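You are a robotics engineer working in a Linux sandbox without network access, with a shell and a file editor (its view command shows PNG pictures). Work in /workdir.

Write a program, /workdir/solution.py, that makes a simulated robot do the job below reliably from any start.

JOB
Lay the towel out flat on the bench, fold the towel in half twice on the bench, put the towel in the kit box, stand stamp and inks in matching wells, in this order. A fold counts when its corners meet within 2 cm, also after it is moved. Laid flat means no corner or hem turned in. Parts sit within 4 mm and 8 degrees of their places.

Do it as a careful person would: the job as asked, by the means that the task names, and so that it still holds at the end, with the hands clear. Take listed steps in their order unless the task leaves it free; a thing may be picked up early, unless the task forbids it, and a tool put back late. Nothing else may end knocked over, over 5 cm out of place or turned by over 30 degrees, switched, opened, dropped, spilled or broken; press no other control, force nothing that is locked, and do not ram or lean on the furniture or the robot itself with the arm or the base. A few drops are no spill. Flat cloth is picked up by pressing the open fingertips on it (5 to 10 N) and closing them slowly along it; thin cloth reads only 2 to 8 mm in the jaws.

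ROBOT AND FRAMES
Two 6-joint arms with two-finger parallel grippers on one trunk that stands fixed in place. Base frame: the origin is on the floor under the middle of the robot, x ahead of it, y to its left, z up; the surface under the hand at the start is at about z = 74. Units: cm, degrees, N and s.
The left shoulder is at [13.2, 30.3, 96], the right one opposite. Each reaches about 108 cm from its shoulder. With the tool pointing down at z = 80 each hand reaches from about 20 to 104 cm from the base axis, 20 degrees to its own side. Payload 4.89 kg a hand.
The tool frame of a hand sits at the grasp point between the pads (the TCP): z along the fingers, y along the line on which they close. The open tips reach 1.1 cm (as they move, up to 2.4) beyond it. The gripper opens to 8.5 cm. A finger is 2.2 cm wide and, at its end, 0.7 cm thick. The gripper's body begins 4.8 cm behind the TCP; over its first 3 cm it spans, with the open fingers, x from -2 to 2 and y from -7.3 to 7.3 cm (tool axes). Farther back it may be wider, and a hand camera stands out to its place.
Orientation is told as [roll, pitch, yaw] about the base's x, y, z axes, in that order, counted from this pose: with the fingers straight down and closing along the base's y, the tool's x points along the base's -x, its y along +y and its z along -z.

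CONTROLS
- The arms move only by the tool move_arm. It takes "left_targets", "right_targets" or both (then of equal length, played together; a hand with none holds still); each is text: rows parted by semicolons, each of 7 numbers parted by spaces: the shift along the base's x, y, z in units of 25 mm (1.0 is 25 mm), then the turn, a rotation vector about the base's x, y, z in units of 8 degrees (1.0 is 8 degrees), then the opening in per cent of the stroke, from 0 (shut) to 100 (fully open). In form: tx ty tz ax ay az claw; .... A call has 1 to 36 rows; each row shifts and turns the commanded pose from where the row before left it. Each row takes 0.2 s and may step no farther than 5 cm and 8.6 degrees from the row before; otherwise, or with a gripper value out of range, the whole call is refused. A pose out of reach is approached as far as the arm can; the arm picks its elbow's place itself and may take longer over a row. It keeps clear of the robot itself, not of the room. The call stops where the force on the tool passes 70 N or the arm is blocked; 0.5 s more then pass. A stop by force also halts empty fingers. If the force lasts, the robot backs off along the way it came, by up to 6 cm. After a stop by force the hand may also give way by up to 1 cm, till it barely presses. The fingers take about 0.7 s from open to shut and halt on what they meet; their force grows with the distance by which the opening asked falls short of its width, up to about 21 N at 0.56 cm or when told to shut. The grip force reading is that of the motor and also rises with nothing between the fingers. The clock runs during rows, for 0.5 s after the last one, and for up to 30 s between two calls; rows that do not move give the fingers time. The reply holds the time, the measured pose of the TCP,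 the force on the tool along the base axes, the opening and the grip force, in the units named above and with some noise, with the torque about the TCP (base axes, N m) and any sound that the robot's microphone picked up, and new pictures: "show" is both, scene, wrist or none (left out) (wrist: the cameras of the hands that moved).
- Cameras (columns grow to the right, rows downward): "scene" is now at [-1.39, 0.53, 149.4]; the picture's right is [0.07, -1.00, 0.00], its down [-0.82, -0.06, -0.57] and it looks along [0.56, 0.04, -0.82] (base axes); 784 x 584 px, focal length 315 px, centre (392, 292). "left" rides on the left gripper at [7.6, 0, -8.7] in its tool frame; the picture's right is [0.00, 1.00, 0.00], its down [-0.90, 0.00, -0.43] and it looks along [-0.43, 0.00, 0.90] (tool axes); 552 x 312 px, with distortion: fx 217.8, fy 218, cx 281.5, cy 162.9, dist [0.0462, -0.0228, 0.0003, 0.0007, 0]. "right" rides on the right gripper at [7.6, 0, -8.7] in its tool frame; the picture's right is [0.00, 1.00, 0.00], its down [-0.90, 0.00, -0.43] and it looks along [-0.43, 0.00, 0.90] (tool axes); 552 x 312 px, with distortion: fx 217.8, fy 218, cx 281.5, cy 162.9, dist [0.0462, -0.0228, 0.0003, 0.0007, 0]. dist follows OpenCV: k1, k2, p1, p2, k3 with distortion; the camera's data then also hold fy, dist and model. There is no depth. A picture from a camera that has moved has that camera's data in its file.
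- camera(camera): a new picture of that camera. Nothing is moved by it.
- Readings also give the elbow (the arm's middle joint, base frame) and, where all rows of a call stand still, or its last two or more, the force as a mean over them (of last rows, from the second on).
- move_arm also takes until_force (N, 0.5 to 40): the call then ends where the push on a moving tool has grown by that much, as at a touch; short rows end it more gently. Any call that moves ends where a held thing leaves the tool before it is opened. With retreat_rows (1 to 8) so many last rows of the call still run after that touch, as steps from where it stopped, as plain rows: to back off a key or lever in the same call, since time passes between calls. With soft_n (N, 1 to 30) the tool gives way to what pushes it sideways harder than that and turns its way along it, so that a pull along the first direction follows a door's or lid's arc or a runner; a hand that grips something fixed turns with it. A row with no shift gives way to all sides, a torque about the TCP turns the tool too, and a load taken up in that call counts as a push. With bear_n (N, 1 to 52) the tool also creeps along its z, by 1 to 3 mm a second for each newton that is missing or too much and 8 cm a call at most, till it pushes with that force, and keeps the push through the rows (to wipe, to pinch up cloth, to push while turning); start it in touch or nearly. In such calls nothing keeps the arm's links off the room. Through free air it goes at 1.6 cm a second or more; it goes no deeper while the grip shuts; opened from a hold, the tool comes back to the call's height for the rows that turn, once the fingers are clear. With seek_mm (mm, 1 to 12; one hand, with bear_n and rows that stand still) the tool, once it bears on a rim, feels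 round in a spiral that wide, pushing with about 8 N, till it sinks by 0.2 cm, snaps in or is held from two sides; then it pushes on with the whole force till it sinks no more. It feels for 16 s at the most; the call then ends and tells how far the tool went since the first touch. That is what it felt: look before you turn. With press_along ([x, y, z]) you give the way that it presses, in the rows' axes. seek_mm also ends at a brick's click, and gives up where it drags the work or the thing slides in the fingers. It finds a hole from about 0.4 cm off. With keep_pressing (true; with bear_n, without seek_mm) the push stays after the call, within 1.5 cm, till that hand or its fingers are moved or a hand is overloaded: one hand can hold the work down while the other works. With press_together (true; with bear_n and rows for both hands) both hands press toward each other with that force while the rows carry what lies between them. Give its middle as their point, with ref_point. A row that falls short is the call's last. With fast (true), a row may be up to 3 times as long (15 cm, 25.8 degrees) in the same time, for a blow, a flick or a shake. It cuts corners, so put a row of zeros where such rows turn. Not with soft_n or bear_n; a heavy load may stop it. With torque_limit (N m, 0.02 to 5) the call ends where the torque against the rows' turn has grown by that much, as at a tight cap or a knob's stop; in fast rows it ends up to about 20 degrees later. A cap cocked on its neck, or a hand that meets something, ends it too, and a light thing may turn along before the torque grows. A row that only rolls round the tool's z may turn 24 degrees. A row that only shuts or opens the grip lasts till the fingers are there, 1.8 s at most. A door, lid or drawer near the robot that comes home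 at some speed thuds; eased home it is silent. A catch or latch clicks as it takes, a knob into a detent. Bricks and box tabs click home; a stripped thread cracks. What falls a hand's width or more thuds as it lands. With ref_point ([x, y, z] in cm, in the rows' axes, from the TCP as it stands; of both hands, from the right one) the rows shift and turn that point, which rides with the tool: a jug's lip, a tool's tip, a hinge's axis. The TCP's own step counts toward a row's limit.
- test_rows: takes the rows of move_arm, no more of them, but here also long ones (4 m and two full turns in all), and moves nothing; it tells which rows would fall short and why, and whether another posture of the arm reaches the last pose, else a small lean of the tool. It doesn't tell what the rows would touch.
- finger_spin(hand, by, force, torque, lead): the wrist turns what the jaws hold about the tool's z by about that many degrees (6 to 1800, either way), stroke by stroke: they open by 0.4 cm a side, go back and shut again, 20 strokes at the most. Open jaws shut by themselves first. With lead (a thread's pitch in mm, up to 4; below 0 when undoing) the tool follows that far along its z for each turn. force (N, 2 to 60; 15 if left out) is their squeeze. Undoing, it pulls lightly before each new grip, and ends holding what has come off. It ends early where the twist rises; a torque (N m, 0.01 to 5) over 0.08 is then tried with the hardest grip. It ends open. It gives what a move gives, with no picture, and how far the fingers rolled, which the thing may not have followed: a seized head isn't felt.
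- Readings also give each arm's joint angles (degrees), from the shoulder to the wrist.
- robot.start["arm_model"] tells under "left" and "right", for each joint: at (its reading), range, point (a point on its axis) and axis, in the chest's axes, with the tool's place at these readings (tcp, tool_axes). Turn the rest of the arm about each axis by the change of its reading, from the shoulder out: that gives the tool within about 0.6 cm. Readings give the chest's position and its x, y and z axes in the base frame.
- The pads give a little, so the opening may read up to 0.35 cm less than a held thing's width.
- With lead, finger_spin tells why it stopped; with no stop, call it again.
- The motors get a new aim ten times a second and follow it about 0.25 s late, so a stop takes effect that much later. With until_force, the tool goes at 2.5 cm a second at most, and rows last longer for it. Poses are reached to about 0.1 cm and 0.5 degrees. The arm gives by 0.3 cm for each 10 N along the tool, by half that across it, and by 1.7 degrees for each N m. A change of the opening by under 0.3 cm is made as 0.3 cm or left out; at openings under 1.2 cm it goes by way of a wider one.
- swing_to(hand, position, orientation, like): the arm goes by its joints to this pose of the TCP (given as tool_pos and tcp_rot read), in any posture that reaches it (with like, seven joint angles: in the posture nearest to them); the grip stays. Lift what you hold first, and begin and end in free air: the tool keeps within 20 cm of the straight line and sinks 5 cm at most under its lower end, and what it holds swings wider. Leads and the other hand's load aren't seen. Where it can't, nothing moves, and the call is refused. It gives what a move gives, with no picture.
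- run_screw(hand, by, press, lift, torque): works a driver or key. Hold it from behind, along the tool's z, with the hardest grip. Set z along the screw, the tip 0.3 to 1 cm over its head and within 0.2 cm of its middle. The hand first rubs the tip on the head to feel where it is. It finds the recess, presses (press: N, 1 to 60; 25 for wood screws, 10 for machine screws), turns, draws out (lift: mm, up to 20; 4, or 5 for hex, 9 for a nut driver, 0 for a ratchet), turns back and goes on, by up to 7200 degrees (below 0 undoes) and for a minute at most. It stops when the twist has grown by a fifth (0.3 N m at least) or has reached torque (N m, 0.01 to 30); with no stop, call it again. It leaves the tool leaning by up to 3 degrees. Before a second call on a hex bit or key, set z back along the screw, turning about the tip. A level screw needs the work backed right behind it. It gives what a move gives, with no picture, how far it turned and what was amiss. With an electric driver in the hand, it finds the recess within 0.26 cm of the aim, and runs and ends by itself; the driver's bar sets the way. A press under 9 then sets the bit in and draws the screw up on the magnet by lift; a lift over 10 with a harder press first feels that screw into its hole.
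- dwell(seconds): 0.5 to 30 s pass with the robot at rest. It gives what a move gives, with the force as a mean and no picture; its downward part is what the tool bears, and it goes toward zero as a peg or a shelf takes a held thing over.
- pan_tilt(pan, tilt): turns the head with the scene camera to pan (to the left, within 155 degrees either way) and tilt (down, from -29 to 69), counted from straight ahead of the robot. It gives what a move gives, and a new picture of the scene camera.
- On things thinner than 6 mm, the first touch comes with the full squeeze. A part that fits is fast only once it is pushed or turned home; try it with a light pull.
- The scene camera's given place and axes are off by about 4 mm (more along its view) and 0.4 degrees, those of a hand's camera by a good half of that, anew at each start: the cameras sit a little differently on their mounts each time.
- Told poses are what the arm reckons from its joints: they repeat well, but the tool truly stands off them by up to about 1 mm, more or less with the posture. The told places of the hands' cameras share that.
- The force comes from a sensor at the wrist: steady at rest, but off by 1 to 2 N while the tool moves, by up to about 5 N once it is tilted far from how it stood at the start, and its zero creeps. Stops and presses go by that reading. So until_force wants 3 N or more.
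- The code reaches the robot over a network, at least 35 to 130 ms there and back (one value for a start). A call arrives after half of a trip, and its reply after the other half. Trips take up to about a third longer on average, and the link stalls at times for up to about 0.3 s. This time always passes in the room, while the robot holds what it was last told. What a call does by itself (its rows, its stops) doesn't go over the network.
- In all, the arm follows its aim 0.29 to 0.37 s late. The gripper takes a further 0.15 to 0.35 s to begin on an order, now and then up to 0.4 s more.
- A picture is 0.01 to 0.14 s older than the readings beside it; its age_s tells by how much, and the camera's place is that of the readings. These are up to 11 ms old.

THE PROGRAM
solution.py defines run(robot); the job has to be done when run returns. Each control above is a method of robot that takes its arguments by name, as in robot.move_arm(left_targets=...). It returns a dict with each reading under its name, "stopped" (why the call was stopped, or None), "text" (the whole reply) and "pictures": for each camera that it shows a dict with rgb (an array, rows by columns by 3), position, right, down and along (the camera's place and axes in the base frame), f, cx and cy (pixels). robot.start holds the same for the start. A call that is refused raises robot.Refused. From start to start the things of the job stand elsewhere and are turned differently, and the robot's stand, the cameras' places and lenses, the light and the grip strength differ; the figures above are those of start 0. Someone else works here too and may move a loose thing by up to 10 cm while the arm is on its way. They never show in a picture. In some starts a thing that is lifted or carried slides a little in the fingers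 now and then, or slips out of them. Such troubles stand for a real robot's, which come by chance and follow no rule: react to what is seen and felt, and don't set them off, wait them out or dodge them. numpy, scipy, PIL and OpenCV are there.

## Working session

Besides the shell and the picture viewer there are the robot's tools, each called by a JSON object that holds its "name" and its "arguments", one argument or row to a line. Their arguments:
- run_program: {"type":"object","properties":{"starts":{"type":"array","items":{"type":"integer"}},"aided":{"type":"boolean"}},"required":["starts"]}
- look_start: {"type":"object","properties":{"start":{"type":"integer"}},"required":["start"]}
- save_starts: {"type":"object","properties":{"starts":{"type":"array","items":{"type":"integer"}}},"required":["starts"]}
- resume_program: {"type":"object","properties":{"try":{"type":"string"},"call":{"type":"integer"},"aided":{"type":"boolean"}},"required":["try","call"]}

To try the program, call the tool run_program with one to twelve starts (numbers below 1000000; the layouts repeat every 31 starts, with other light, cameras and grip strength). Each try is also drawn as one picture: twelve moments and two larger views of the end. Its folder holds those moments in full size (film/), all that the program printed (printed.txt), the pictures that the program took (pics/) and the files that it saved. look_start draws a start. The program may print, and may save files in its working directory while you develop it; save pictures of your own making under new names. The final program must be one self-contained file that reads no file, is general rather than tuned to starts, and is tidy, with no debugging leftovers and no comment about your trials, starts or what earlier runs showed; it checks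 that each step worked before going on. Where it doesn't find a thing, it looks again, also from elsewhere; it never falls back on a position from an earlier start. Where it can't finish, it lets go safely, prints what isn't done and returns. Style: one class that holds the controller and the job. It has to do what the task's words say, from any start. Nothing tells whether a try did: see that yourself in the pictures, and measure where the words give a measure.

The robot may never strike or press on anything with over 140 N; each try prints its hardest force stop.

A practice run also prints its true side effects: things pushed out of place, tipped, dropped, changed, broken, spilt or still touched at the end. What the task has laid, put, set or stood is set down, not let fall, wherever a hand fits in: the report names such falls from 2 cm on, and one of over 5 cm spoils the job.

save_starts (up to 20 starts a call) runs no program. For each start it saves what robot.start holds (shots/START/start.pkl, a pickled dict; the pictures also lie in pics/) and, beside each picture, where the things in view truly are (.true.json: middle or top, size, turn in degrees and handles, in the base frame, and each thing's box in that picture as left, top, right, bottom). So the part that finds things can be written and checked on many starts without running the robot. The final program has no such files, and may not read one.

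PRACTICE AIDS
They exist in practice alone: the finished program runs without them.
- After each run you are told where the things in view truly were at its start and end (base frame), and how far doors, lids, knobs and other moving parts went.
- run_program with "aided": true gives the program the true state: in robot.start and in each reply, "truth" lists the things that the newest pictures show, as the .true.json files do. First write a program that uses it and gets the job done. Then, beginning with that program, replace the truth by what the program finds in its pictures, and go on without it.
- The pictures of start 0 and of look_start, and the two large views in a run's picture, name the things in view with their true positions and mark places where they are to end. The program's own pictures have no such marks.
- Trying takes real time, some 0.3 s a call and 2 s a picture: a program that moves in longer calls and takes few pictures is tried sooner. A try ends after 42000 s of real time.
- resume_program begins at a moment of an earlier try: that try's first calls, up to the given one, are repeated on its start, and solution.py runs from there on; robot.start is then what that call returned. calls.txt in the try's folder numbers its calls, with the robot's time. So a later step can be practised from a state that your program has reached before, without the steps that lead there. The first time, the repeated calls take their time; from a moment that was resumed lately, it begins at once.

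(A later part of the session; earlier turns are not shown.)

{"name": "resume_program", "arguments": {
  "try": "125_start25",
  "call": 162,
  "aided": true
}}

```text
start 25: the program ran to its end; ended at 435 s after 21 calls; force stops 0; side effects: none; picture: runs/131_start25/film.png
truly, at the start (base frame, cm): towel middle [76.7, 16.5, 76.3], its own corners [[73.8, 28.4, 74.1], [82.9, 17.0, 74.1], [65.1, 9.1, 74.1], [75.8, 28.2, 74.4]], 16% lying open; bench top [82.3, -39.5, 74.0], turned -90.0 degrees; kit box top [58.8, -31.2, 74.5], turned -90.0 degrees; dot stamp middle [60.2, -56.6, 77.6], turned 173.0 degrees; red ink pot middle [66.8, -57.3, 76.9], turned -97.0 degrees; yellow ink pot middle [53.7, -55.8, 76.9], turned -97.0 degrees; green ink pot middle [48.0, -56.3, 76.9], turned -50.0 degrees; blue ink pot middle [73.3, -58.1, 76.9], turned -97.0 degrees; kit box middle [58.8, -34.5, 75.8], turned -90.0 degrees; ink tray middle [60.2, -56.6, 74.5], turned -97.0 degrees
truly, at the end (base frame, cm): towel middle [57.5, -32.1, 74.9], its own corners [[46.7, -39.6, 75.0], [47.4, -41.1, 76.6], [47.2, -41.8, 76.4], [47.8, -40.7, 75.2]], 26% lying open; bench top [82.3, -39.5, 74.0], turned -90.0 degrees; kit box top [58.8, -31.2, 74.5], turned -90.0 degrees; dot stamp middle [60.2, -56.6, 77.6], turned 173.0 degrees; red ink pot middle [66.8, -57.3, 76.9], turned -97.0 degrees; yellow ink pot middle [53.7, -55.8, 76.9], turned -97.0 degrees; green ink pot middle [48.0, -56.3, 76.9], turned -50.0 degrees; blue ink pot middle [73.3, -58.1, 76.9], turned -97.0 degrees; kit box middle [58.8, -34.5, 75.8], turned -90.0 degrees; ink tray middle [60.2, -56.6, 74.5], turned -97.0 degrees
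PLAN wall [61.3, 2.3, 5.0]>[66,-31,0] c0.4 sense 1/1 span 13.5 drop 18.4 [-90,-7,-7,10] [90,0,0,30]
K bx.pin 12 len -0.5  0.2 -0.2 -0.3 out  0.7  0.1 -0.1  0.4 at 17.2 17.8 z  0.0  0.3  0.4  0.5 | 0.9/1.0 | top 3.4 w 0.38 1.08
K bx.hang 14 len  0.1 -0.1  0.1 -1.1 out  2.5  1.0 -1.0  0.3 at 18.6 18.7 | 3.7/3.7 | top 27.1 w 0.35 1.05
K bx.see 21 len -0.1 -0.3  0.3 -0.7 out  1.5  0.8 -0.8  0.4 at 18.6 17.4 z  2.3  2.5  0.9  1.1 | 2.3/2.7 | top 2.7 w 4.97 8.5
V bx 21 sides 25.5 19.8 23.8 17.5 miss  0.2  2.2  0.2  0.1 stray 1.8 area 463 cut 0 depth -1.4
EXC RuntimeError: the towel hangs over the wall of the box
```

```bash
cd /workdir && python3 dev/lc.py 3:7
```

```text
(no output)
```

View /workdir/tmp/a.png

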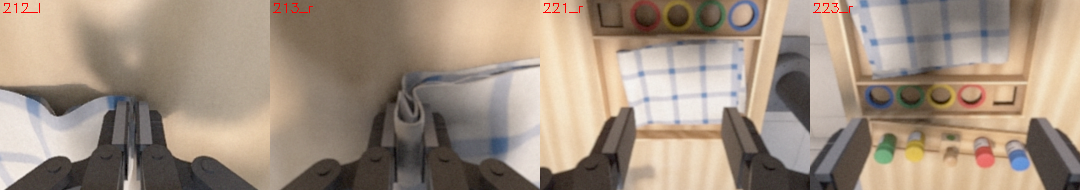

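```bash
cd /workdir && sed -i 's/^PAD_THICKNESS = 0.6/PAD_THICKNESS = 0.2/' src/00_head.py && sed -i 's/sidestep=1\./sidestep=1.3/' dev/b.py && dev/b.sh ""
```

```text
21:48:01
```

{"name": "resume_program", "arguments": {
  "try": "125_start25",
  "call": 162,
  "aided": true
}}

```text
start 25: the program ran to its end; ended at 434 s after 21 calls; force stops 0; side effects: none; picture: runs/132_start25/film.png
truly, at the start (base frame, cm): towel middle [76.7, 16.5, 76.3], its own corners [[73.8, 28.4, 74.1], [82.9, 17.0, 74.1], [65.1, 9.1, 74.1], [75.8, 28.2, 74.4]], 16% lying open; bench top [82.3, -39.5, 74.0], turned -90.0 degrees; kit box top [58.8, -31.2, 74.5], turned -90.0 degrees; dot stamp middle [60.2, -56.6, 77.6], turned 173.0 degrees; red ink pot middle [66.8, -57.3, 76.9], turned -97.0 degrees; yellow ink pot middle [53.7, -55.8, 76.9], turned -97.0 degrees; green ink pot middle [48.0, -56.3, 76.9], turned -50.0 degrees; blue ink pot middle [73.3, -58.1, 76.9], turned -97.0 degrees; kit box middle [58.8, -34.5, 75.8], turned -90.0 degrees; ink tray middle [60.2, -56.6, 74.5], turned -97.0 degrees
truly, at the end (base frame, cm): towel middle [58.0, -31.4, 74.9], its own corners [[46.8, -39.2, 75.0], [46.7, -39.6, 74.9], [46.4, -39.8, 74.6], [48.0, -40.4, 75.2]], 26% lying open; bench top [82.3, -39.5, 74.0], turned -90.0 degrees; kit box top [58.8, -31.2, 74.5], turned -90.0 degrees; dot stamp middle [60.2, -56.6, 77.6], turned 173.0 degrees; red ink pot middle [66.8, -57.3, 76.9], turned -97.0 degrees; yellow ink pot middle [53.7, -55.8, 76.9], turned -97.0 degrees; green ink pot middle [48.0, -56.3, 76.9], turned -50.0 degrees; blue ink pot middle [73.3, -58.1, 76.9], turned -97.0 degrees; kit box middle [58.8, -34.5, 75.8], turned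 -90.0 degrees; ink tray middle [60.2, -56.6, 74.5], turned -97.0 degrees
PLAN wall [61.3, 2.3, 4.9]>[66,-31,0] c0.4 sense 1/1 span 13.4 drop 18.4 [-90,-7,-7,10] [90,0,0,30]
K bx.pin 12 len -0.5  0.2 -0.2 -0.2 out  0.7  0.1 -0.1  0.3 at 17.5 17.2 z  0.0  0.3  0.4  0.5 | 0.9/1.0 | top 3.6 w 0.59 1.08
K bx.hang 14 len  0.8  0.2 -0.2 -1.6 out  0.5  0.1 -0.1  1.4 at 18.9 17.3 | 2.5/3.4 | top 27.1 w 0.49 1.05
K bx.see 21 len  0.4  0.1 -0.1 -1.2 out  0.4  0.2 -0.2  1.0 at 18.9 16.5 z  0.5  0.8  0.9  1.1 | 1.7/1.8 | top 2.9 w 5.0 8.5
V bx 21 sides 24.1 18.6 24.4 17.3 miss  0.4  0.2  1.5  0.1 stray 1.0 area 442 cut 0 depth 0.3
```

```bash
cd /workdir && python3 dev/lc.py 3:7
```

```text
(no output)
```

View /workdir/tmp/a.png

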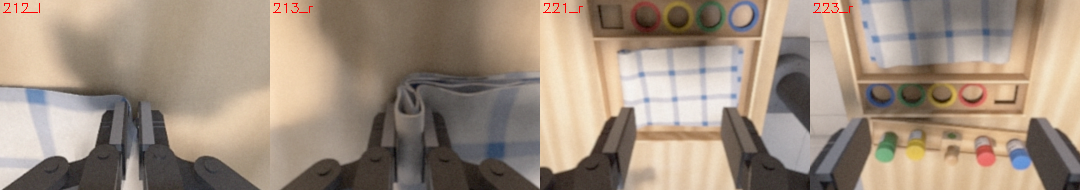

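```bash
cd /workdir && cat > tmp/e.py <<'E'
import sys; sys.path.insert(0,'dev')
from ed import *
sub('00_head.py','PAD_THICKNESS = 0.2','PAD_THICKNESS = 0.4')
sub('00_head.py','(0.2, 0.5, 0.36, 0, 10), (0, 0, 0, 1.5, 30))','(0.2, 0, 0.36, 0, 0), (0, -0.8, 0, 1.3, 0), (0, 0, 0, 1.3, 30))')
sub('60_fold.py','sidestep=-1.0 *','sidestep=-1.2 *')
sub('dev/gaps.py',"{5:'brink',4:'wall',3:'swing'}[len(p.berth.profile)]","{OVER_BRINK:'brink',OVER_WALL:'wall',WITH_SWING:'swing'}.get(p.berth.profile,'down')")
sub('dev/gaps.py',"def around(name","    if tag=='see' and np.linalg.norm(D[...,:2],axis=2).max()>3.2: j.bad=True\ndef around(name")
sub('dev/gaps.py',"    K_(j,'see'); b=","    j.bad=False; K_(j,'see'); b=")
sub('dev/gaps.py',"around('checked',_seen)","    if j.bad: raise RuntimeError('truly bad')\naround('checked',_seen)")
sub('dev/gaps.py',"    if str(a[0])[:4] in('>> K','>> V','>> P'): print(' '.join(map(str,a))[3:])\n","") if 0 else 0
E
python3 tmp/e.py && cat > dev/y.py <<'E'
AGAIN=400
@guarded
def run(j):
    j.survey(); log('>> @site',j.site.centre,j.site.angle)
    try:
        while j.state['time']<AGAIN:
            j.phase=''; shape=j.lay_flat(); log('>> FLAT',j.n,'%d'%j.state['time'])
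            try: folds(j,shape)
            except RuntimeError as e:
                log('>> ERR',j.n,str(e)[:100]); j.phase=''; j.put_down()
    except Late: log('>> ERR late')
class Late(Exception): pass
def _limited(self,*a):
    if not self.phase and self.state['time']>520: raise Late()
around('find_towel',_limited)
around('stroke',None,lambda j,r,w,*a:j.phase in('f2','bx') and [j.picture(h) for h in w])
Dev.limit=800
E
tail -5 dev/gaps.py; bash tmp/fk.sh "25 16 11" "29 18 17" 2>&1 | cut -c1-170 | tail -24; dev/build.sh dev/harness.py dev/gaps.py dev/y.py; cp -r src src_bak_133
```

```text
    if j.bad: raise RuntimeError('truly bad')
around('checked',_seen)
def folds(j,shape):
    j.call('pan_tilt',pan=j.heading(j.site.centre+j.box.centre),tilt=48.)
    j.box_towel(j.fold_across(j.fold_lengthwise(shape))); log('>> BOXED',j.n,round(j.state['time']))
25 [65,10] 159 20 3.2 | brink[58,8,0] c3.2 s10 7s [0,0][30,30] | brink[62,3,0] c2.4 s11 8s [-14,7][30,30] | brink[66,-31,0] c0.5 s11 2s [-7,0][10,20]
16 [87,7] 162 21 3.2 | swing[72,4,-180] c13.4 s-10 12s [0,0][-30,-30] | brink[52,-12,0] c11.4 s11 5s [-7,21][30,10] | brink[56,29,0] c2.6 s11 1s [-7,0][30,20]
11 [77,5] 157 42 3.2 | swing[63,6,-180] c6.4 s-10 30s [0,0][-30,-30] | brink[75,-1,0] c4.2 s11 8s [-14,14][30,30] | brink[46,-1,0] c0.7 s11 2s [-7,0][30,20]
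29 [71,-6] 160 38 1.4 | brink[63,-4,0] c2.6 s10 8s [0,0][30,30] | brink[67,-2,0] c9.0 s11 23s [-14,7][30,30] | wall[57,-46,-180] c13.8 s-11 4s [-7,0][-30,-10]
18 [87,4] 168 34 0.9 | brink[48,-40,0] c18.0 s10 21s [0,0][30,30] | swing[75,-16,15] c14.0 s11 8s [0,28][10,30] | brink[55,24,0] c2.6 s11 2s [-7,0][30,20]
17 [86,29] 160 14 2.4 | brink[78,26,0] c8.0 s10 4s [0,0][30,10] | brink[82,14,0] c8.6 s-11 5s [21,-7][-30,-10] | brink[85,-11,0] c0.8 s11 2s [-7,0][0,10]
```

{"name": "run_program", "arguments": {
  "starts": [94,95,97,100,104,106,108,109,111,115,120,122],
  "aided": true
}}

```text
start 94: the program ran to its end; ended at 538 s after 216 calls; force stops 0; side effects: none; picture: runs/133_start94/film.png
truly, at the start (base frame, cm): towel middle [75.6, 25.4, 76.8], its own corners [[71.7, 38.5, 74.1], [82.8, 27.7, 74.1], [62.9, 14.8, 74.1], [74.1, 34.4, 78.4]], 15% lying open; bench top [82.3, -29.5, 74.0], turned -90.0 degrees; kit box top [58.8, -21.2, 74.5], turned -90.0 degrees; dot stamp middle [59.9, -47.3, 77.6], turned -177.0 degrees; red ink pot middle [66.5, -47.0, 76.9], turned -87.0 degrees; yellow ink pot middle [53.4, -47.7, 76.9], turned -87.0 degrees; green ink pot middle [46.8, -48.0, 76.9], turned -87.0 degrees; blue ink pot middle [73.1, -46.6, 76.9], turned -87.0 degrees; ink tray middle [59.9, -47.3, 74.5], turned -87.0 degrees; kit box middle [58.8, -24.5, 75.8], turned -90.0 degrees
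truly, at the end (base frame, cm): towel middle [58.5, 16.3, 74.4], its own corners [[75.0, 35.8, 74.9], [64.6, 5.1, 74.3], [65.0, -2.8, 74.1], [52.7, 40.6, 75.2]], 57% lying open; kit box top [58.8, -21.2, 74.5], turned -90.0 degrees; kit box middle [58.8, -24.5, 75.8], turned -90.0 degrees

start 95: the program ran to its end; ended at 536 s after 223 calls; force stops 0; side effects: towel is still touched; picture: runs/133_start95/film.png
truly, at the start (base frame, cm): towel middle [64.0, 68.7, 76.2], its own corners [[56.5, 79.6, 74.1], [69.2, 70.8, 74.1], [53.1, 56.8, 74.2], [65.1, 79.3, 74.1]], 17% lying open; bench top [67.3, 10.5, 74.0], turned -90.0 degrees; kit box top [43.8, 18.8, 74.5], turned -90.0 degrees; dot stamp middle [47.8, -6.9, 77.6], turned 179.0 degrees; red ink pot middle [54.1, -6.0, 76.9], turned 98.0 degrees; yellow ink pot middle [41.2, -6.8, 76.9], turned -91.0 degrees; green ink pot middle [34.6, -6.7, 76.9], turned -91.0 degrees; blue ink pot middle [61.0, -7.2, 76.9], turned -91.0 degrees; kit box middle [43.8, 15.5, 75.8], turned -90.0 degrees; ink tray middle [47.8, -6.9, 74.5], turned -91.0 degrees
truly, at the end (base frame, cm): towel middle [73.3, 0.8, 76.7], its own corners [[94.0, -13.9, 74.4], [73.6, 27.9, 74.7], [77.8, 16.0, 74.2], [66.0, -27.7, 80.8]], 63% lying open; bench top [67.3, 10.5, 74.0], turned -90.0 degrees; kit box top [43.8, 18.8, 74.5], turned -90.0 degrees; dot stamp middle [47.8, -6.9, 77.6], turned 179.0 degrees; red ink pot middle [54.1, -6.0, 76.9], turned 98.0 degrees; yellow ink pot middle [41.2, -6.8, 76.9], turned -91.0 degrees; green ink pot middle [34.6, -6.7, 76.9], turned -91.0 degrees; blue ink pot middle [61.0, -7.2, 76.9], turned -91.0 degrees; yellow t-shirt middle [62.0, -47.5, 76.2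], its own corners (two of the hem, then the upper outer ends) [[56.9, -49.8, 74.3], [62.4, -46.9, 74.2], [65.2, -53.7, 74.1], [57.6, -36.0, 74.1]], the middle of its top edge [66.5, -44.0, 74.2], 22% lying open; kit box middle [43.8, 15.5, 75.8], turned -90.0 degrees; ink tray middle [47.8, -6.9, 74.5], turned -91.0 degrees

start 97: the program ran to its end; ended at 729 s after 303 calls; force stops 0; side effects: none; picture: runs/133_start97/film.png
truly, at the start (base frame, cm): towel middle [75.1, 41.6, 76.3], its own corners [[68.3, 52.6, 74.1], [80.9, 44.3, 74.1], [69.0, 32.4, 74.1], [69.4, 52.3, 74.3]], 17% lying open; bench top [87.3, -14.5, 74.0], turned -90.0 degrees; kit box top [63.8, -6.2, 74.5], turned -90.0 degrees; dot stamp middle [68.7, -31.5, 77.6], turned -172.0 degrees; red ink pot middle [75.2, -30.6, 76.9], turned -82.0 degrees; yellow ink pot middle [62.2, -32.5, 76.9], turned -82.0 degrees; green ink pot middle [55.6, -33.4, 76.9], turned -82.0 degrees; blue ink pot middle [81.8, -29.7, 76.9], turned -82.0 degrees; ink tray middle [68.7, -31.5, 74.5], turned -82.0 degrees; kit box middle [63.8, -9.5, 75.8], turned -90.0 degrees
truly, at the end (base frame, cm): towel middle [64.0, -4.7, 75.2], its own corners [[71.5, -9.6, 75.0], [74.2, -13.1, 75.7], [76.2, -11.3, 74.7], [76.5, -8.9, 74.7]], 25% lying open; bench top [87.3, -14.5, 74.0], turned -90.0 degrees; kit box top [63.8, -6.2, 74.5], turned -90.0 degrees; dot stamp middle [68.7, -31.5, 77.6], turned -172.0 degrees; red ink pot middle [75.2, -30.6, 76.9], turned -82.0 degrees; yellow ink pot middle [62.2, -32.5, 76.9], turned -82.0 degrees; green ink pot middle [55.6, -33.4, 76.9], turned -82.0 degrees; blue ink pot middle [81.8, -29.7, 76.9], turned -82.0 degrees; kit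 box middle [63.8, -9.5, 75.8], turned -90.0 degrees; ink tray middle [68.7, -31.5, 74.5], turned -82.0 degrees

start 100: the program ran to its end; ended at 416 s after 164 calls; force stops 0; side effects: none; picture: runs/133_start100/film.png
truly, at the start (base frame, cm): towel middle [60.6, 33.3, 76.6], its own corners [[58.7, 46.6, 74.1], [66.7, 32.7, 74.1], [50.8, 26.0, 74.1], [65.0, 42.6, 76.1]], 16% lying open; bench top [77.3, -24.5, 74.0], turned -90.0 degrees; kit box top [53.8, -16.2, 74.5], turned -90.0 degrees; dot stamp middle [56.8, -43.5, 77.6], turned -176.0 degrees; red ink pot middle [63.4, -43.1, 76.9], turned -86.0 degrees; yellow ink pot middle [50.2, -44.0, 76.9], turned -86.0 degrees; green ink pot middle [43.7, -44.5, 76.9], turned -86.0 degrees; blue ink pot middle [70.0, -42.6, 76.9], turned -86.0 degrees; kit box middle [53.8, -19.5, 75.8], turned -90.0 degrees; ink tray middle [56.8, -43.5, 74.5], turned -86.0 degrees
truly, at the end (base frame, cm): towel middle [48.7, 7.9, 74.3], its own corners [[38.1, 17.6, 74.2], [36.6, 14.8, 74.4], [36.4, 14.4, 74.4], [39.9, 18.0, 74.1]], 28% lying open; bench top [77.3, -24.5, 74.0], turned -90.0 degrees; kit box top [53.8, -16.2, 74.5], turned -90.0 degrees; dot stamp middle [56.8, -43.5, 77.6], turned -176.0 degrees; red ink pot middle [63.4, -43.1, 76.9], turned -86.0 degrees; yellow ink pot middle [50.2, -44.0, 76.9], turned -86.0 degrees; green ink pot middle [43.7, -44.5, 76.9], turned -86.0 degrees; blue ink pot middle [70.0, -42.6, 76.9], turned -86.0 degrees; kit box middle [53.8, -19.5, 75.8], turned -90.0 degrees; ink tray middle [56.8, -43.5, 74.5], turned -86.0 degrees

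start 104: the program ran to its end; ended at 665 s after 277 calls; force stops 0; side effects: none; picture: runs/133_start104/film.png
truly, at the start (base frame, cm): towel middle [51.0, 49.5, 76.4], its own corners [[47.1, 62.4, 74.2], [57.1, 50.6, 74.1], [39.1, 42.3, 74.1], [48.7, 59.0, 77.1]], 17% lying open; bench top [62.3, -9.5, 74.0], turned -90.0 degrees; kit box top [38.8, -1.2, 74.5], turned -90.0 degrees; dot stamp middle [43.6, -28.6, 77.6], turned 178.0 degrees; red ink pot middle [50.6, -30.0, 76.9], turned -94.0 degrees; yellow ink pot middle [37.0, -28.3, 76.9], turned -92.0 degrees; green ink pot middle [30.4, -28.1, 76.9], turned -92.0 degrees; blue ink pot middle [56.8, -29.2, 76.9], turned -92.0 degrees; ink tray middle [43.6, -28.6, 74.5], turned -92.0 degrees; kit box middle [38.8, -4.5, 75.8], turned -90.0 degrees
truly, at the end (base frame, cm): towel middle [38.7, 0.0, 74.9], its own corners [[26.8, -7.4, 75.0], [29.0, -7.8, 76.8], [27.1, -7.7, 75.2], [27.3, -7.3, 75.1]], 26% lying open; bench top [62.3, -9.5, 74.0], turned -90.0 degrees; kit box top [38.8, -1.2, 74.5], turned -90.0 degrees; dot stamp middle [43.6, -28.6, 77.6], turned 178.0 degrees; red ink pot middle [50.6, -30.0, 76.9], turned -94.0 degrees; yellow ink pot middle [37.0, -28.3, 76.9], turned -92.0 degrees; green ink pot middle [30.4, -28.1, 76.9], turned -92.0 degrees; blue ink pot middle [56.8, -29.2, 76.9], turned -92.0 degrees; kit box middle [38.8, -4.5, 75.8], turned -90.0 degrees; ink tray middle [43.6, -28.6, 74.5], turned -92.0 degrees; yellow t-shirt middle [57.0, -67.5, 76.2], its own corners (two of the hem, then the upper outer ends) [[51.9, -69.8, 74.3], [57.4, -66.9, 74.2], [60.2, -73.7, 74.1], [52.6, -56.0, 74.1]], the middle of its top edge [61.5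, -64.0, 74.2], 22% lying open

start 106: the program ran to its end; ended at 457 s after 184 calls; force stops 0; side effects: none; picture: runs/133_start106/film.png
truly, at the start (base frame, cm): towel middle [46.3, 68.1, 76.6], its own corners [[41.5, 80.5, 74.1], [52.8, 69.6, 74.1], [33.2, 57.7, 74.1], [46.9, 77.6, 78.0]], 17% lying open; bench top [62.3, 10.5, 74.0], turned -90.0 degrees; kit box top [38.8, 18.8, 74.5], turned -90.0 degrees; dot stamp middle [41.3, -6.8, 77.6], turned 175.0 degrees; red ink pot middle [47.9, -7.4, 76.9], turned -95.0 degrees; yellow ink pot middle [34.5, -5.0, 76.9], turned -176.0 degrees; green ink pot middle [28.2, -5.7, 76.9], turned -95.0 degrees; blue ink pot middle [54.5, -7.9, 76.9], turned -95.0 degrees; ink tray middle [41.3, -6.8, 74.5], turned -95.0 degrees; kit box middle [38.8, 15.5, 75.8], turned -90.0 degrees
truly, at the end (base frame, cm): towel middle [39.1, 17.5, 75.0], its own corners [[26.8, 24.6, 75.0], [27.5, 24.5, 75.1], [28.2, 25.9, 75.8], [27.9, 25.2, 74.6]], 26% lying open; bench top [62.3, 10.5, 74.0], turned -90.0 degrees; kit box top [38.8, 18.8, 74.5], turned -90.0 degrees; dot stamp middle [41.3, -6.8, 77.6], turned 175.0 degrees; red ink pot middle [47.9, -7.4, 76.9], turned -95.0 degrees; yellow ink pot middle [34.5, -5.0, 76.9], turned -176.0 degrees; green ink pot middle [28.2, -5.7, 76.9], turned -95.0 degrees; blue ink pot middle [54.5, -7.9, 76.9], turned -95.0 degrees; kit box middle [38.8, 15.5, 75.8], turned -90.0 degrees; yellow t-shirt middle [57.0, -47.5, 76.2], its own corners (two of the hem, then the upper outer ends) [[51.9, -49.8, 74.3], [57.4, -46.9, 74.2], [60.2, -53.7, 74.1], [52.6, -36.0, 74.1]], the middle of its top edge [61.5, -44.0, 74.2], 22% lying open; ink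 tray middle [41.3, -6.8, 74.5], turned -95.0 degrees

start 108: the program ran to its end; ended at 483 s after 200 calls; force stops 0; side effects: none; picture: runs/133_start108/film.png
truly, at the start (base frame, cm): towel middle [83.3, 38.6, 76.4], its own corners [[79.1, 51.1, 74.1], [89.6, 38.6, 74.1], [69.8, 28.1, 74.1], [82.5, 49.4, 75.8]], 16% lying open; bench top [97.3, -24.5, 74.0], turned -90.0 degrees; kit box top [73.8, -16.2, 74.5], turned -90.0 degrees; dot stamp middle [74.3, -44.2, 77.6], turned -176.0 degrees; red ink pot middle [80.9, -43.7, 76.9], turned -86.0 degrees; yellow ink pot middle [67.7, -44.6, 76.9], turned -86.0 degrees; green ink pot middle [61.1, -45.1, 76.9], turned -86.0 degrees; blue ink pot middle [87.5, -43.2, 76.9], turned -86.0 degrees; ink tray middle [74.3, -44.2, 74.5], turned -86.0 degrees; kit box middle [73.8, -19.5, 75.8], turned -90.0 degrees
truly, at the end (base frame, cm): towel middle [69.6, 8.4, 74.4], its own corners [[59.5, 18.7, 74.1], [59.7, 16.6, 74.1], [58.1, 14.9, 74.1], [58.4, 17.9, 74.6]], 28% lying open; bench top [97.3, -24.5, 74.0], turned -90.0 degrees; kit box top [73.8, -16.2, 74.5], turned -90.0 degrees; yellow ink pot middle [67.7, -44.6, 76.9], turned -86.0 degrees; kit box middle [73.8, -19.5, 75.8], turned -90.0 degrees; ink tray middle [74.3, -44.2, 74.5], turned -86.0 degrees

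start 109: the program ran to its end; ended at 553 s after 223 calls; force stops 0; side effects: none; picture: runs/133_start109/film.png
truly, at the start (base frame, cm): towel middle [68.4, 85.1, 77.0], its own corners [[62.0, 96.3, 74.1], [74.4, 87.3, 74.1], [59.4, 74.8, 74.1], [69.8, 95.5, 79.1]], 14% lying open; bench top [72.3, 20.5, 74.0], turned -90.0 degrees; kit box top [48.8, 28.8, 74.5], turned -90.0 degrees; dot stamp middle [53.6, 0.7, 77.6], turned 176.0 degrees; red ink pot middle [60.2, 0.2, 76.9], turned -94.0 degrees; yellow ink pot middle [47.0, 1.2, 76.9], turned -94.0 degrees; green ink pot middle [40.4, 1.6, 76.9], turned -94.0 degrees; blue ink pot middle [66.8, -0.2, 76.9], turned -94.0 degrees; ink tray middle [53.6, 0.7, 74.5], turned -94.0 degrees; kit box middle [48.8, 25.5, 75.8], turned -90.0 degrees
truly, at the end (base frame, cm): towel middle [84.6, 7.2, 74.9], its own corners [[77.8, -20.9, 74.8], [81.6, 21.8, 74.2], [90.3, 31.0, 74.1], [79.9, 12.3, 74.8]], 33% lying open; bench top [72.3, 20.5, 74.0], turned -90.0 degrees; dot stamp middle [53.6, 0.7, 77.6], turned 176.0 degrees; red ink pot middle [60.2, 0.3, 76.9], turned -94.0 degrees; yellow ink pot middle [47.0, 1.2, 76.9], turned -94.0 degrees; green ink pot middle [40.4, 1.6, 76.9], turned -94.0 degrees; blue ink pot middle [64.5, 0.4, 76.9], turned -97.0 degrees; yellow t-shirt middle [67.0, -37.5, 76.2], its own corners (two of the hem, then the upper outer ends) [[61.9, -39.8, 74.3], [67.4, -36.9, 74.2], [70.2, -43.7, 74.1], [62.6, -26.0, 74.1]], the middle of its top edge [71.5, -34.0, 74.2], 22% lying open; ink tray middle [53.6, 0.7, 74.5], turned -94.0 degrees

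start 111: the program ran to its end; ended at 401 s after 181 calls; force stops 0; side effects: none; picture: runs/133_start111/film.png
truly, at the start (base frame, cm): towel middle [58.1, 75.1, 76.6], its own corners [[51.2, 87.0, 74.1], [63.4, 77.6, 74.1], [46.7, 65.7, 74.1], [54.4, 84.2, 78.3]], 18% lying open; bench top [72.3, 15.5, 74.0], turned -90.0 degrees; kit box top [48.8, 23.8, 74.5], turned -90.0 degrees; dot stamp middle [51.6, -2.9, 77.6], turned -175.0 degrees; red ink pot middle [58.2, -2.4, 76.9], turned -85.0 degrees; yellow ink pot middle [46.3, -4.6, 76.9], turned -68.0 degrees; green ink pot middle [38.4, -4.0, 76.9], turned -85.0 degrees; blue ink pot middle [64.7, -1.9, 76.9], turned -85.0 degrees; ink tray middle [51.6, -2.9, 74.5], turned -85.0 degrees; kit box middle [48.8, 20.5, 75.8], turned -90.0 degrees
truly, at the end (base frame, cm): towel middle [45.5, -28.5, 76.5], its own corners [[43.4, -34.3, 74.1], [51.6, -25.5, 74.1], [44.6, -22.1, 77.6], [47.9, -29.8, 74.1]], 14% lying open; bench top [72.3, 15.5, 74.0], turned -90.0 degrees; kit box top [48.8, 23.8, 74.5], turned -90.0 degrees; dot stamp middle [51.6, -2.9, 77.6], turned -175.0 degrees; red ink pot middle [58.2, -2.4, 76.9], turned -85.0 degrees; yellow ink pot middle [46.3, -4.6, 76.9], turned -68.0 degrees; green ink pot middle [38.4, -4.0, 76.9], turned -85.0 degrees; blue ink pot middle [64.7, -1.9, 76.9], turned -85.0 degrees; ink tray middle [51.6, -2.9, 74.5], turned -85.0 degrees; yellow t-shirt middle [67.0, -42.5, 76.2], its own corners (two of the hem, then the upper outer ends) [[61.9, -44.8, 74.3], [67.4, -41.9, 74.2], [70.2, -48.7, 74.1], [62.6, -31.0, 74.1]], the middle of its top edge [71.5, -39.0, 74.2], 22% lying open

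start 115: the program ran to its end; ended at 560 s after 244 calls; force stops 0; side effects: none; picture: runs/133_start115/film.png
truly, at the start (base frame, cm): towel middle [74.1, 66.5, 76.9], its own corners [[65.5, 76.5, 74.1], [79.3, 69.9, 74.2], [66.8, 53.8, 74.1], [70.6, 76.8, 79.0]], 16% lying open; bench top [77.3, 10.5, 74.0], turned -90.0 degrees; kit box top [53.8, 18.8, 74.5], turned -90.0 degrees; dot stamp middle [54.7, -8.7, 77.6], turned 175.0 degrees; red ink pot middle [61.3, -9.2, 76.9], turned -95.0 degrees; yellow ink pot middle [48.2, -8.1, 76.9], turned -95.0 degrees; green ink pot middle [41.6, -7.6, 76.9], turned -95.0 degrees; blue ink pot middle [66.9, -8.7, 76.9], turned -12.0 degrees; ink tray middle [54.7, -8.7, 74.5], turned -95.0 degrees; kit box middle [53.8, 15.5, 75.8], turned -90.0 degrees
truly, at the end (base frame, cm): towel middle [90.2, -2.7, 74.1], its own corners [[74.1, -25.6, 75.6], [73.2, 19.1, 76.0], [106.6, 21.3, 75.1], [107.9, -25.6, 74.1]], 99% lying open; bench top [77.3, 10.5, 74.0], turned -90.0 degrees; kit box top [53.8, 18.8, 74.5], turned -90.0 degrees; dot stamp middle [54.7, -8.7, 77.6], turned 175.0 degrees; red ink pot middle [61.3, -9.2, 76.9], turned -95.0 degrees; yellow ink pot middle [48.2, -8.1, 76.9], turned -95.0 degrees; green ink pot middle [41.6, -7.6, 76.9], turned -95.0 degrees; blue ink pot middle [66.9, -8.7, 76.9], turned -12.0 degrees; kit box middle [53.8, 15.5, 75.8], turned -90.0 degrees; ink tray middle [54.7, -8.7, 74.5], turned -95.0 degrees; yellow t-shirt middle [72.0, -47.5, 76.2], its own corners (two of the hem, then the upper outer ends) [[66.9, -49.8, 74.3], [72.4, -46.9, 74.2], [75.2, -53.7, 74.1], [67.6, -36.0, 74.1]], the middle of its top edge [76.5, -44.0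, 74.2], 22% lying open

start 120: the program ran to its end; ended at 542 s after 219 calls; force stops 0; side effects: none; picture: runs/133_start120/film.png
truly, at the start (base frame, cm): towel middle [68.1, 37.6, 76.2], its own corners [[67.6, 50.8, 74.1], [73.5, 36.9, 74.1], [51.5, 34.9, 74.1], [74.1, 46.7, 74.1]], 20% lying open; bench top [82.3, -19.5, 74.0], turned -90.0 degrees; kit box top [58.8, -11.2, 74.5], turned -90.0 degrees; dot stamp middle [61.0, -39.8, 77.6], turned -78.0 degrees; red ink pot middle [67.8, -39.8, 76.9], turned 178.0 degrees; yellow ink pot middle [53.5, -39.3, 76.9], turned -89.0 degrees; green ink pot middle [46.9, -39.4, 76.9], turned -89.0 degrees; blue ink pot middle [73.7, -39.8, 76.9], turned 107.0 degrees; ink tray middle [60.1, -39.0, 74.5], turned -89.0 degrees; kit box middle [58.8, -14.5, 75.8], turned -90.0 degrees
truly, at the end (base frame, cm): towel middle [59.7, 26.8, 74.3], its own corners [[80.4, 46.1, 74.7], [65.9, 5.4, 74.6], [50.9, 5.9, 74.9], [47.5, 50.8, 74.8]], 82% lying open; bench top [82.3, -19.5, 74.0], turned -90.0 degrees; kit box top [58.8, -11.2, 74.5], turned -90.0 degrees; kit box middle [58.8, -14.5, 75.8], turned -90.0 degrees

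start 122: the program ran to its end; ended at 648 s after 286 calls; force stops 1, the hardest at 75 N; side effects: none; picture: runs/133_start122/film.png
truly, at the start (base frame, cm): towel middle [75.5, 8.5, 76.5], its own corners [[66.1, 18.9, 74.1], [80.6, 13.0, 74.1], [66.6, -3.4, 74.1], [73.0, 19.3, 76.6]], 18% lying open; bench top [87.3, -54.5, 74.0], turned -90.0 degrees; kit box top [63.8, -46.2, 74.5], turned -90.0 degrees; dot stamp middle [68.6, -71.1, 77.6], turned -175.0 degrees; red ink pot middle [76.4, -71.1, 76.9], turned -84.0 degrees; yellow ink pot middle [62.0, -71.6, 76.9], turned -85.0 degrees; green ink pot middle [55.4, -72.2, 76.9], turned -85.0 degrees; blue ink pot middle [81.7, -70.1, 76.9], turned -85.0 degrees; kit box middle [63.8, -49.5, 75.8], turned -90.0 degrees
truly, at the end (base frame, cm): towel middle [62.2, -43.5, 75.0], its own corners [[74.3, -49.8, 74.6], [74.4, -50.2, 74.7], [74.0, -52.5, 75.0], [72.2, -51.4, 74.8]], 27% lying open; bench top [87.3, -54.5, 74.0], turned -90.0 degrees; kit box top [63.1, -44.8, 74.5], turned -88.0 degrees; dot stamp middle [68.6, -71.1, 77.6], turned -175.0 degrees; red ink pot middle [76.4, -71.1, 76.9], turned -84.0 degrees; yellow ink pot middle [62.0, -71.6, 76.9], turned -85.0 degrees; green ink pot middle [55.4, -72.2, 76.9], turned -85.0 degrees; blue ink pot middle [81.7, -70.1, 76.9], turned -85.0 degrees; kit box middle [63.2, -48.1, 75.8], turned -88.0 degrees; ink tray middle [68.6, -71.1, 74.5], turned -85.0 degrees
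```

```bash
cd /workdir; for d in runs/133_*; do echo "== $d"; grep -E '^>> (FLAT|PLAN|K|ERR|BOXED)|Error' $d/log.txt | grep -vE 'f2.start|f2.pin' | sed -E 's/^>> //; s/ span.*drop [0-9.]*//; s/ at [0-9. ]*(z|\|)/ \1/; s/  +/ /g; s/\| top [0-9.]* //' | cut -c1-130; done
```

```text
== runs/133_start100
FLAT 99 212
PLAN swing [66.8, 26.3, 2.7]>[48,24,-177] c5.3 sense -1/0 [-90,0,0,0] [-90,0,0,-30]
K f1.see 118 [[-0.0,-0.9,0.2],[-0.2,-0.5,0.1]] | 0.9/0.9 w 8.5 1.75
K f1.see 130 [[-0.0,-1.0,0.2],[-0.1,-0.5,0.1]] | 1.0/1.0 w 8.5 8.5
PLAN brink [55.0, 24.4, -87.3]>[56,8,0] c3.9 sense 1/1 [90,-21,-21,30] [90,7,7,30]
K f2.hang 155 len -2.5 -0.5 0.5 0.7 out 1.8 1.3 -1.3 -1.8 | 4.4/5.4 w 0.38 0.53
K f2.see 160 len -2.5 -0.8 0.8 1.0 out 1.8 1.4 -1.4 -1.8 z 0.0 0.1 0.3 0.3 | 5.0/5.0 w 8.5 5.0
ERR 160 truly bad
== runs/133_start104
FLAT 193 420
PLAN swing [77.0, 5.1, -1.4]>[63,4,-181] c6.5 sense -1/0 [-90,0,0,-30] [-90,0,0,-30]
K f1.see 212 [[-0.4,-1.5,1.7],[-0.2,-1.0,-0.4]] | 1.6/2.3 w 8.49 1.84
K f1.see 224 [[-0.3,-1.5,1.7],[-0.2,-1.0,-0.4]] | 1.5/2.3 w 8.49 8.51
PLAN wall [70.1, 4.3, -91.1]>[75,-2,0] c3.5 sense -1/-1 [90,7,7,-30] [-90,-14,-14,-30]
K f2.hang 249 len -0.4 -0.1 0.1 -2.1 out 0.1 -0.3 0.3 0.7 | 2.1/2.9 w 0.39 0.53
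K f2.see 254 len -0.5 -0.2 0.2 -1.6 out 0.5 -0.3 0.3 0.1 z 0.4 0.2 0.2 2.1 | 1.8/2.6 w 8.49 4.99
PLAN wall [74.5, -1.5, 5.9]>[45,-1,0] c0.8 sense 1/1 [-90,-7,-7,10] [90,0,0,30]
K bx.pin 266 len -0.4 -0.2 0.2 -1.6 out 0.5 -0.3 0.3 0.3 z 0.4 0.2 0.2 2.1 | 1.8/2.6 w 1.45 1.15
K bx.hang 269 len 0.7 0.0 0.0 -2.0 out -0.4 -0.3 0.3 1.2 | 2.6/3.7 w 1.45 1.13
K bx.see 277 len 0.4 -0.1 0.1 -1.8 out -0.1 -0.2 0.2 0.3 z 0.9 1.0 1.1 2.7 | 2.2/2.9 w 8.51 4.99
BOXED 277 665
== runs/133_start106
FLAT 100 214
PLAN swing [77.7, 26.2, -1.2]>[66,4,-181] c7.0 sense -1/0 [-90,0,0,-30] [-90,0,0,-30]
K f1.see 119 [[-0.3,-0.6,0.3],[-0.3,-0.7,1.1]] | 0.8/1.3 w 8.53 1.83
K f1.see 131 [[-0.4,-0.6,0.3],[-0.2,-0.5,1.1]] | 0.7/1.2 w 8.53 8.49
PLAN wall [73.2, 4.4, -91.2]>[75,19,0] c5.0 sense 1/1 [-90,-14,-14,30] [90,14,14,10]
K f2.hang 156 len -1.3 0.9 -0.9 -0.9 out 0.6 -0.6 0.6 0.7 | 4.5/4.5 w 0.4 0.47
K f2.see 161 len -1.6 0.6 -0.6 -0.4 out 0.6 -0.5 0.5 0.8 z 0.2 0.5 0.0 1.2 | 2.4/2.4 w 8.53 4.99
PLAN wall [74.5, 18.2, -6.4]>[46,19,0] c1.5 sense 1/1 [-90,-7,-7,30] [90,0,0,20]
K bx.pin 173 len -1.5 0.4 -0.4 -0.2 out 0.8 -0.6 0.6 0.8 z 0.2 0.6 0.0 1.2 | 2.4/2.5 w 1.08 1.15
K bx.hang 176 len -0.4 0.5 -0.5 -1.4 out 0.7 0.3 -0.3 1.2 | 3.0/3.2 w 1.08 0.56
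K bx.see 184 len -0.8 0.3 -0.4 -1.1 out 0.6 0.1 -0.1 1.3 z 0.5 0.9 1.0 1.7 | 1.9/2.1 w 8.53 5.05
BOXED 184 457
== runs/133_start108
FLAT 137 307
PLAN brink [79.8, 25.0, 1.1]>[73,23,0] c4.3 sense 1/0 [-90,0,0,30] [-90,0,0,20]
K f1.see 154 [[0.3,0.0,0.8],[0.3,0.0,0.2]] | 0.3/0.9 w 8.53 1.77
K f1.see 166 [[0.3,0.0,0.8],[0.2,0.0,0.2]] | 0.3/0.9 w 8.53 8.53
PLAN brink [66.1, 23.0, 90.1]>[77,9,0] c5.8 sense 1/1 [-90,-28,-28,30] [90,-7,-7,10]
K f2.hang 191 len -1.5 0.2 -0.2 -1.5 out 0.1 -1.6 1.6 2.7 | 4.6/4.9 w 0.41 0.35
K f2.see 196 len -1.5 0.1 -0.1 -1.2 out 0.2 -1.5 1.5 2.3 z 0.0 0.0 0.5 0.0 | 4.0/4.0 w 8.53 4.96
ERR 196 truly bad
== runs/133_start109
FLAT 88 192
PLAN swing [89.5, 2.9, 1.4]>[93,-12,-29] c26.5 sense 1/0 [-90,0,0,-30] [-90,0,0,30]
K f1.see 111 [[-0.4,0.5,0.0],[-2.1,1.7,0.0]] | 2.7/2.7 w 8.5 8.5
K f1.see 123 [[-0.5,0.4,0.0],[-1.9,1.7,0.0]] | 2.5/2.5 w 8.5 8.5
PLAN swing [87.5, -8.7, 59.0]>[45,-15,179] c12.9 sense -1/-1 [-90,-21,-12,-20] [90,-7,-7,-20]
K f2.hang 148 len -0.8 0.6 -0.6 -0.3 out 1.8 1.0 -1.0 1.1 | 3.1/3.1 w 1.29 0.35
K f2.see 155 len -1.7 0.8 -0.8 0.3 out 2.4 0.9 -0.9 1.1 z 0.1 0.0 0.2 0.5 | 3.4/3.4 w 8.5 4.95
ERR 155 truly bad
ERR late
== runs/133_start111
FLAT 163 334
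PLAN brink [86.6, 3.8, -0.4]>[47,-40,-1] c21.5 sense 1/0 [-90,0,0,30] [-90,0,0,30]
ERR 174 stopped in row 12 (right hand): the arm was blocked (forearm on something outside); the commanded po
== runs/133_start115
FLAT 113 236
PLAN brink [90.4, -3.2, 0.5]>[53,-41,0] c13.6 sense 1/0 [-90,0,0,30] [-90,0,0,30]
ERR 125 stopped in row 12 (right hand): the arm was blocked; the commanded pose is now the measured one
ERR late
== runs/133_start120
FLAT 60 118
PLAN brink [66.5, 28.3, -0.1]>[59,32,0] c4.3 sense 1/0 [-90,0,0,30] [-90,0,0,30]
K f1.see 77 [[0.1,-0.8,0.2],[0.1,-0.4,0.0]] | 0.8/0.8 w 8.53 1.84
K f1.see 89 [[0.1,-0.8,0.2],[0.1,-0.5,0.1]] | 0.8/0.8 w 8.53 8.53
PLAN wall [51.7, 31.9, 90.0]>[59,22,90] c5.1 sense 1/1 [-90,14,14,30] [-90,-14,-14,30]
K f2.hang 114 len -2.4 0.1 -0.1 -1.7 out 1.2 0.3 -0.3 1.4 | 2.3/3.2 w 0.52 0.4
K f2.see 122 len -2.5 -0.1 0.1 -1.3 out 1.1 0.3 -0.3 0.9 z 0.4 0.0 0.1 0.4 | 2.9/2.9 w 8.48 5.0
PLAN wall [59.7, 20.7, 83.4]>[66,-11,0] c1.2 sense 1/1 [-90,-7,-7,30] [90,7,7,10]
K bx.pin 133 len -2.4 -0.1 0.1 -1.2 out 1.4 0.4 -0.4 0.9 z 0.4 0.0 0.1 0.4 | 3.0/3.0 w 1.08 1.12
K bx.hang 136 len -1.7 0.1 -0.1 -2.2 out 1.8 0.6 -0.6 1.6 | 2.5/3.2 w 0.72 1.16
K bx.see 144 len -1.8 -0.1 0.1 -1.9 out 1.7 0.7 -0.7 1.5 z 0.8 0.7 0.8 0.9 | 3.0/3.0 w 8.48 5.04
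BOXED 144 352
ERR late
== runs/133_start122
FLAT 207 423
PLAN brink [66.6, -3.3, 0.4]>[59,-3,0] c2.7 sense 1/0 [-90,0,0,30] [-90,0,0,30]
K f1.see 224 [[0.2,-0.7,0.5],[0.1,-0.7,0.2]] | 0.7/0.9 w 8.53 1.75
K f1.see 236 [[0.2,-0.7,0.5],[0.1,-0.8,0.2]] | 0.8/0.9 w 8.53 8.53
PLAN brink [52.8, -2.9, 90.1]>[63,-1,0] c6.2 sense -1/-1 [90,7,7,-30] [-90,-14,-14,-30]
K f2.hang 261 len -2.2 -0.5 0.5 -1.5 out 2.6 -0.2 0.2 1.1 | 2.8/3.6 w 0.35 0.45
K f2.see 266 len -1.8 -0.3 0.3 -1.4 out 2.0 -0.2 0.1 0.8 z 0.0 0.1 0.5 0.7 | 2.8/2.9 w 8.53 5.05
PLAN wall [62.1, -1.5, 7.3]>[56,-45,-178] c8.0 sense -1/1 [-90,-7,-7,-10] [90,0,0,-30]
K bx.pin 277 len -1.5 -0.3 0.3 -1.3 out 2.4 -0.1 0.1 1.0 z 0.0 0.1 0.5 0.7 | 2.9/2.9 w 0.65 0.95
K bx.hang 279 len -1.1 0.0 0.0 -2.1 out 2.8 -0.0 0.0 1.5 | 3.0/3.2 w 0.6 0.95
K bx.see 286 len -0.4 0.0 -0.0 -2.2 out 2.5 0.2 -0.2 1.3 z 0.9 0.6 0.5 0.7 | 2.7/2.7 w 5.05 8.53
BOXED 286 648
== runs/133_start94
FLAT 52 98
PLAN brink [67.7, 20.5, 1.7]>[58,18,0] c3.5 sense 1/0 [-90,0,0,30] [-90,0,0,30]
K f1.see 69 [[0.5,-1.5,0.2],[0.1,-0.7,0.0]] | 1.6/1.6 w 8.53 1.85
K f1.see 81 [[0.5,-1.5,0.2],[0.1,-0.7,0.0]] | 1.6/1.6 w 8.53 8.53
PLAN brink [50.8, 18.0, 90.2]>[62,4,0] c3.2 sense -1/-1 [-90,14,14,-30] [-90,-14,-14,-30]
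K f2.hang 106 len -1.1 -0.8 0.8 -2.0 out 1.1 0.1 -0.1 0.3 | 2.0/2.9 w 0.47 0.4
K f2.see 111 len -1.0 -0.9 0.9 -1.4 out 0.8 0.3 -0.4 -0.1 z 0.0 0.2 0.0 0.3 | 2.3/2.3 w 8.53 5.0
PLAN wall [60.8, 4.9, 4.7]>[66,-21,0] c0.5 sense 1/1 [-90,-7,-7,10] [90,0,0,30]
K bx.pin 122 len -1.0 -0.9 0.9 -1.4 out 0.9 0.4 -0.4 0.1 z 0.0 0.2 0.0 0.3 | 2.3/2.3 w 0.6 1.4
K bx.hang 124 len 0.5 0.0 -0.0 -2.6 out 0.4 0.1 -0.1 0.5 | 1.1/3.3 w 0.6 1.35
K bx.see 132 len 0.0 -0.1 0.1 -2.2 out 0.4 0.2 -0.2 0.6 z 0.5 0.7 0.8 0.7 | 2.4/2.4 w 8.47 5.05
BOXED 132 324
ERR late
== runs/133_start95
FLAT 105 220
PLAN swing [83.8, -2.0, 3.4]>[70,-3,-177] c10.0 sense -1/0 [-90,0,0,-30] [-90,0,0,-30]
K f1.see 124 [[0.2,1.1,0.6],[0.1,0.6,0.2]] | 1.1/1.3 w 8.51 1.84
K f1.see 136 [[0.2,1.1,0.6],[0.1,0.6,0.2]] | 1.1/1.3 w 8.51 8.49
PLAN wall [77.6, -2.4, -87.1]>[80,19,0] c5.4 sense 1/1 [-90,0,0,30] [90,21,21,10]
K f2.hang 161 len -1.3 -1.1 1.1 0.1 out 1.1 1.0 -1.0 -1.1 | 3.1/3.4 w 0.6 0.48
K f2.see 166 len -1.6 -1.3 1.3 0.7 out 1.3 0.9 -0.9 -1.2 z 0.2 0.2 0.0 0.7 | 3.6/3.6 w 8.51 4.99
ERR 166 truly bad
ERR late
== runs/133_start97
FLAT 213 483
PLAN brink [71.3, 35.7, -0.1]>[63,33,0] c4.7 sense 1/0 [-90,0,0,30] [-90,0,0,30]
K f1.see 230 [[0.4,0.2,1.2],[0.2,-0.1,0.1]] | 0.4/1.3 w 8.52 1.85
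K f1.see 242 [[0.4,0.3,1.2],[0.2,-0.1,0.1]] | 0.5/1.3 w 8.52 8.52
PLAN wall [56.3, 32.9, 89.7]>[64,26,90] c5.2 sense 1/1 [-90,14,14,30] [-90,-14,-14,20]
K f2.hang 267 len -0.8 0.1 -0.1 -1.3 out 0.4 -0.6 0.6 0.8 | 2.8/3.1 w 0.48 0.43
K f2.see 275 len -1.0 0.3 -0.3 -0.9 out 0.3 -0.6 0.6 0.4 z 0.0 0.0 0.5 2.0 | 1.6/2.5 w 8.47 5.04
PLAN wall [64.0, 25.7, 83.6]>[57,-6,-180] c3.0 sense 1/1 [-90,14,14,0] [-90,-14,-14,20]
K bx.pin 286 len -0.9 0.1 -0.1 -0.8 out 0.4 -0.7 0.7 0.5 z 0.0 0.0 0.5 2.0 | 1.6/2.5 w 0.6 1.08
K bx.hang 289 len 0.6 0.4 -0.4 -2.8 out -1.3 -1.2 1.2 3.1 | 7.2/8.0 w 0.48 1.03
K bx.see 299 len -4.8 0.2 -0.2 -2.2 out -0.5 -1.2 1.2 3.0 z 0.9 0.6 0.6 1.6 | 5.0/5.1 w 8.47 5.04
ERR 299 truly bad
```

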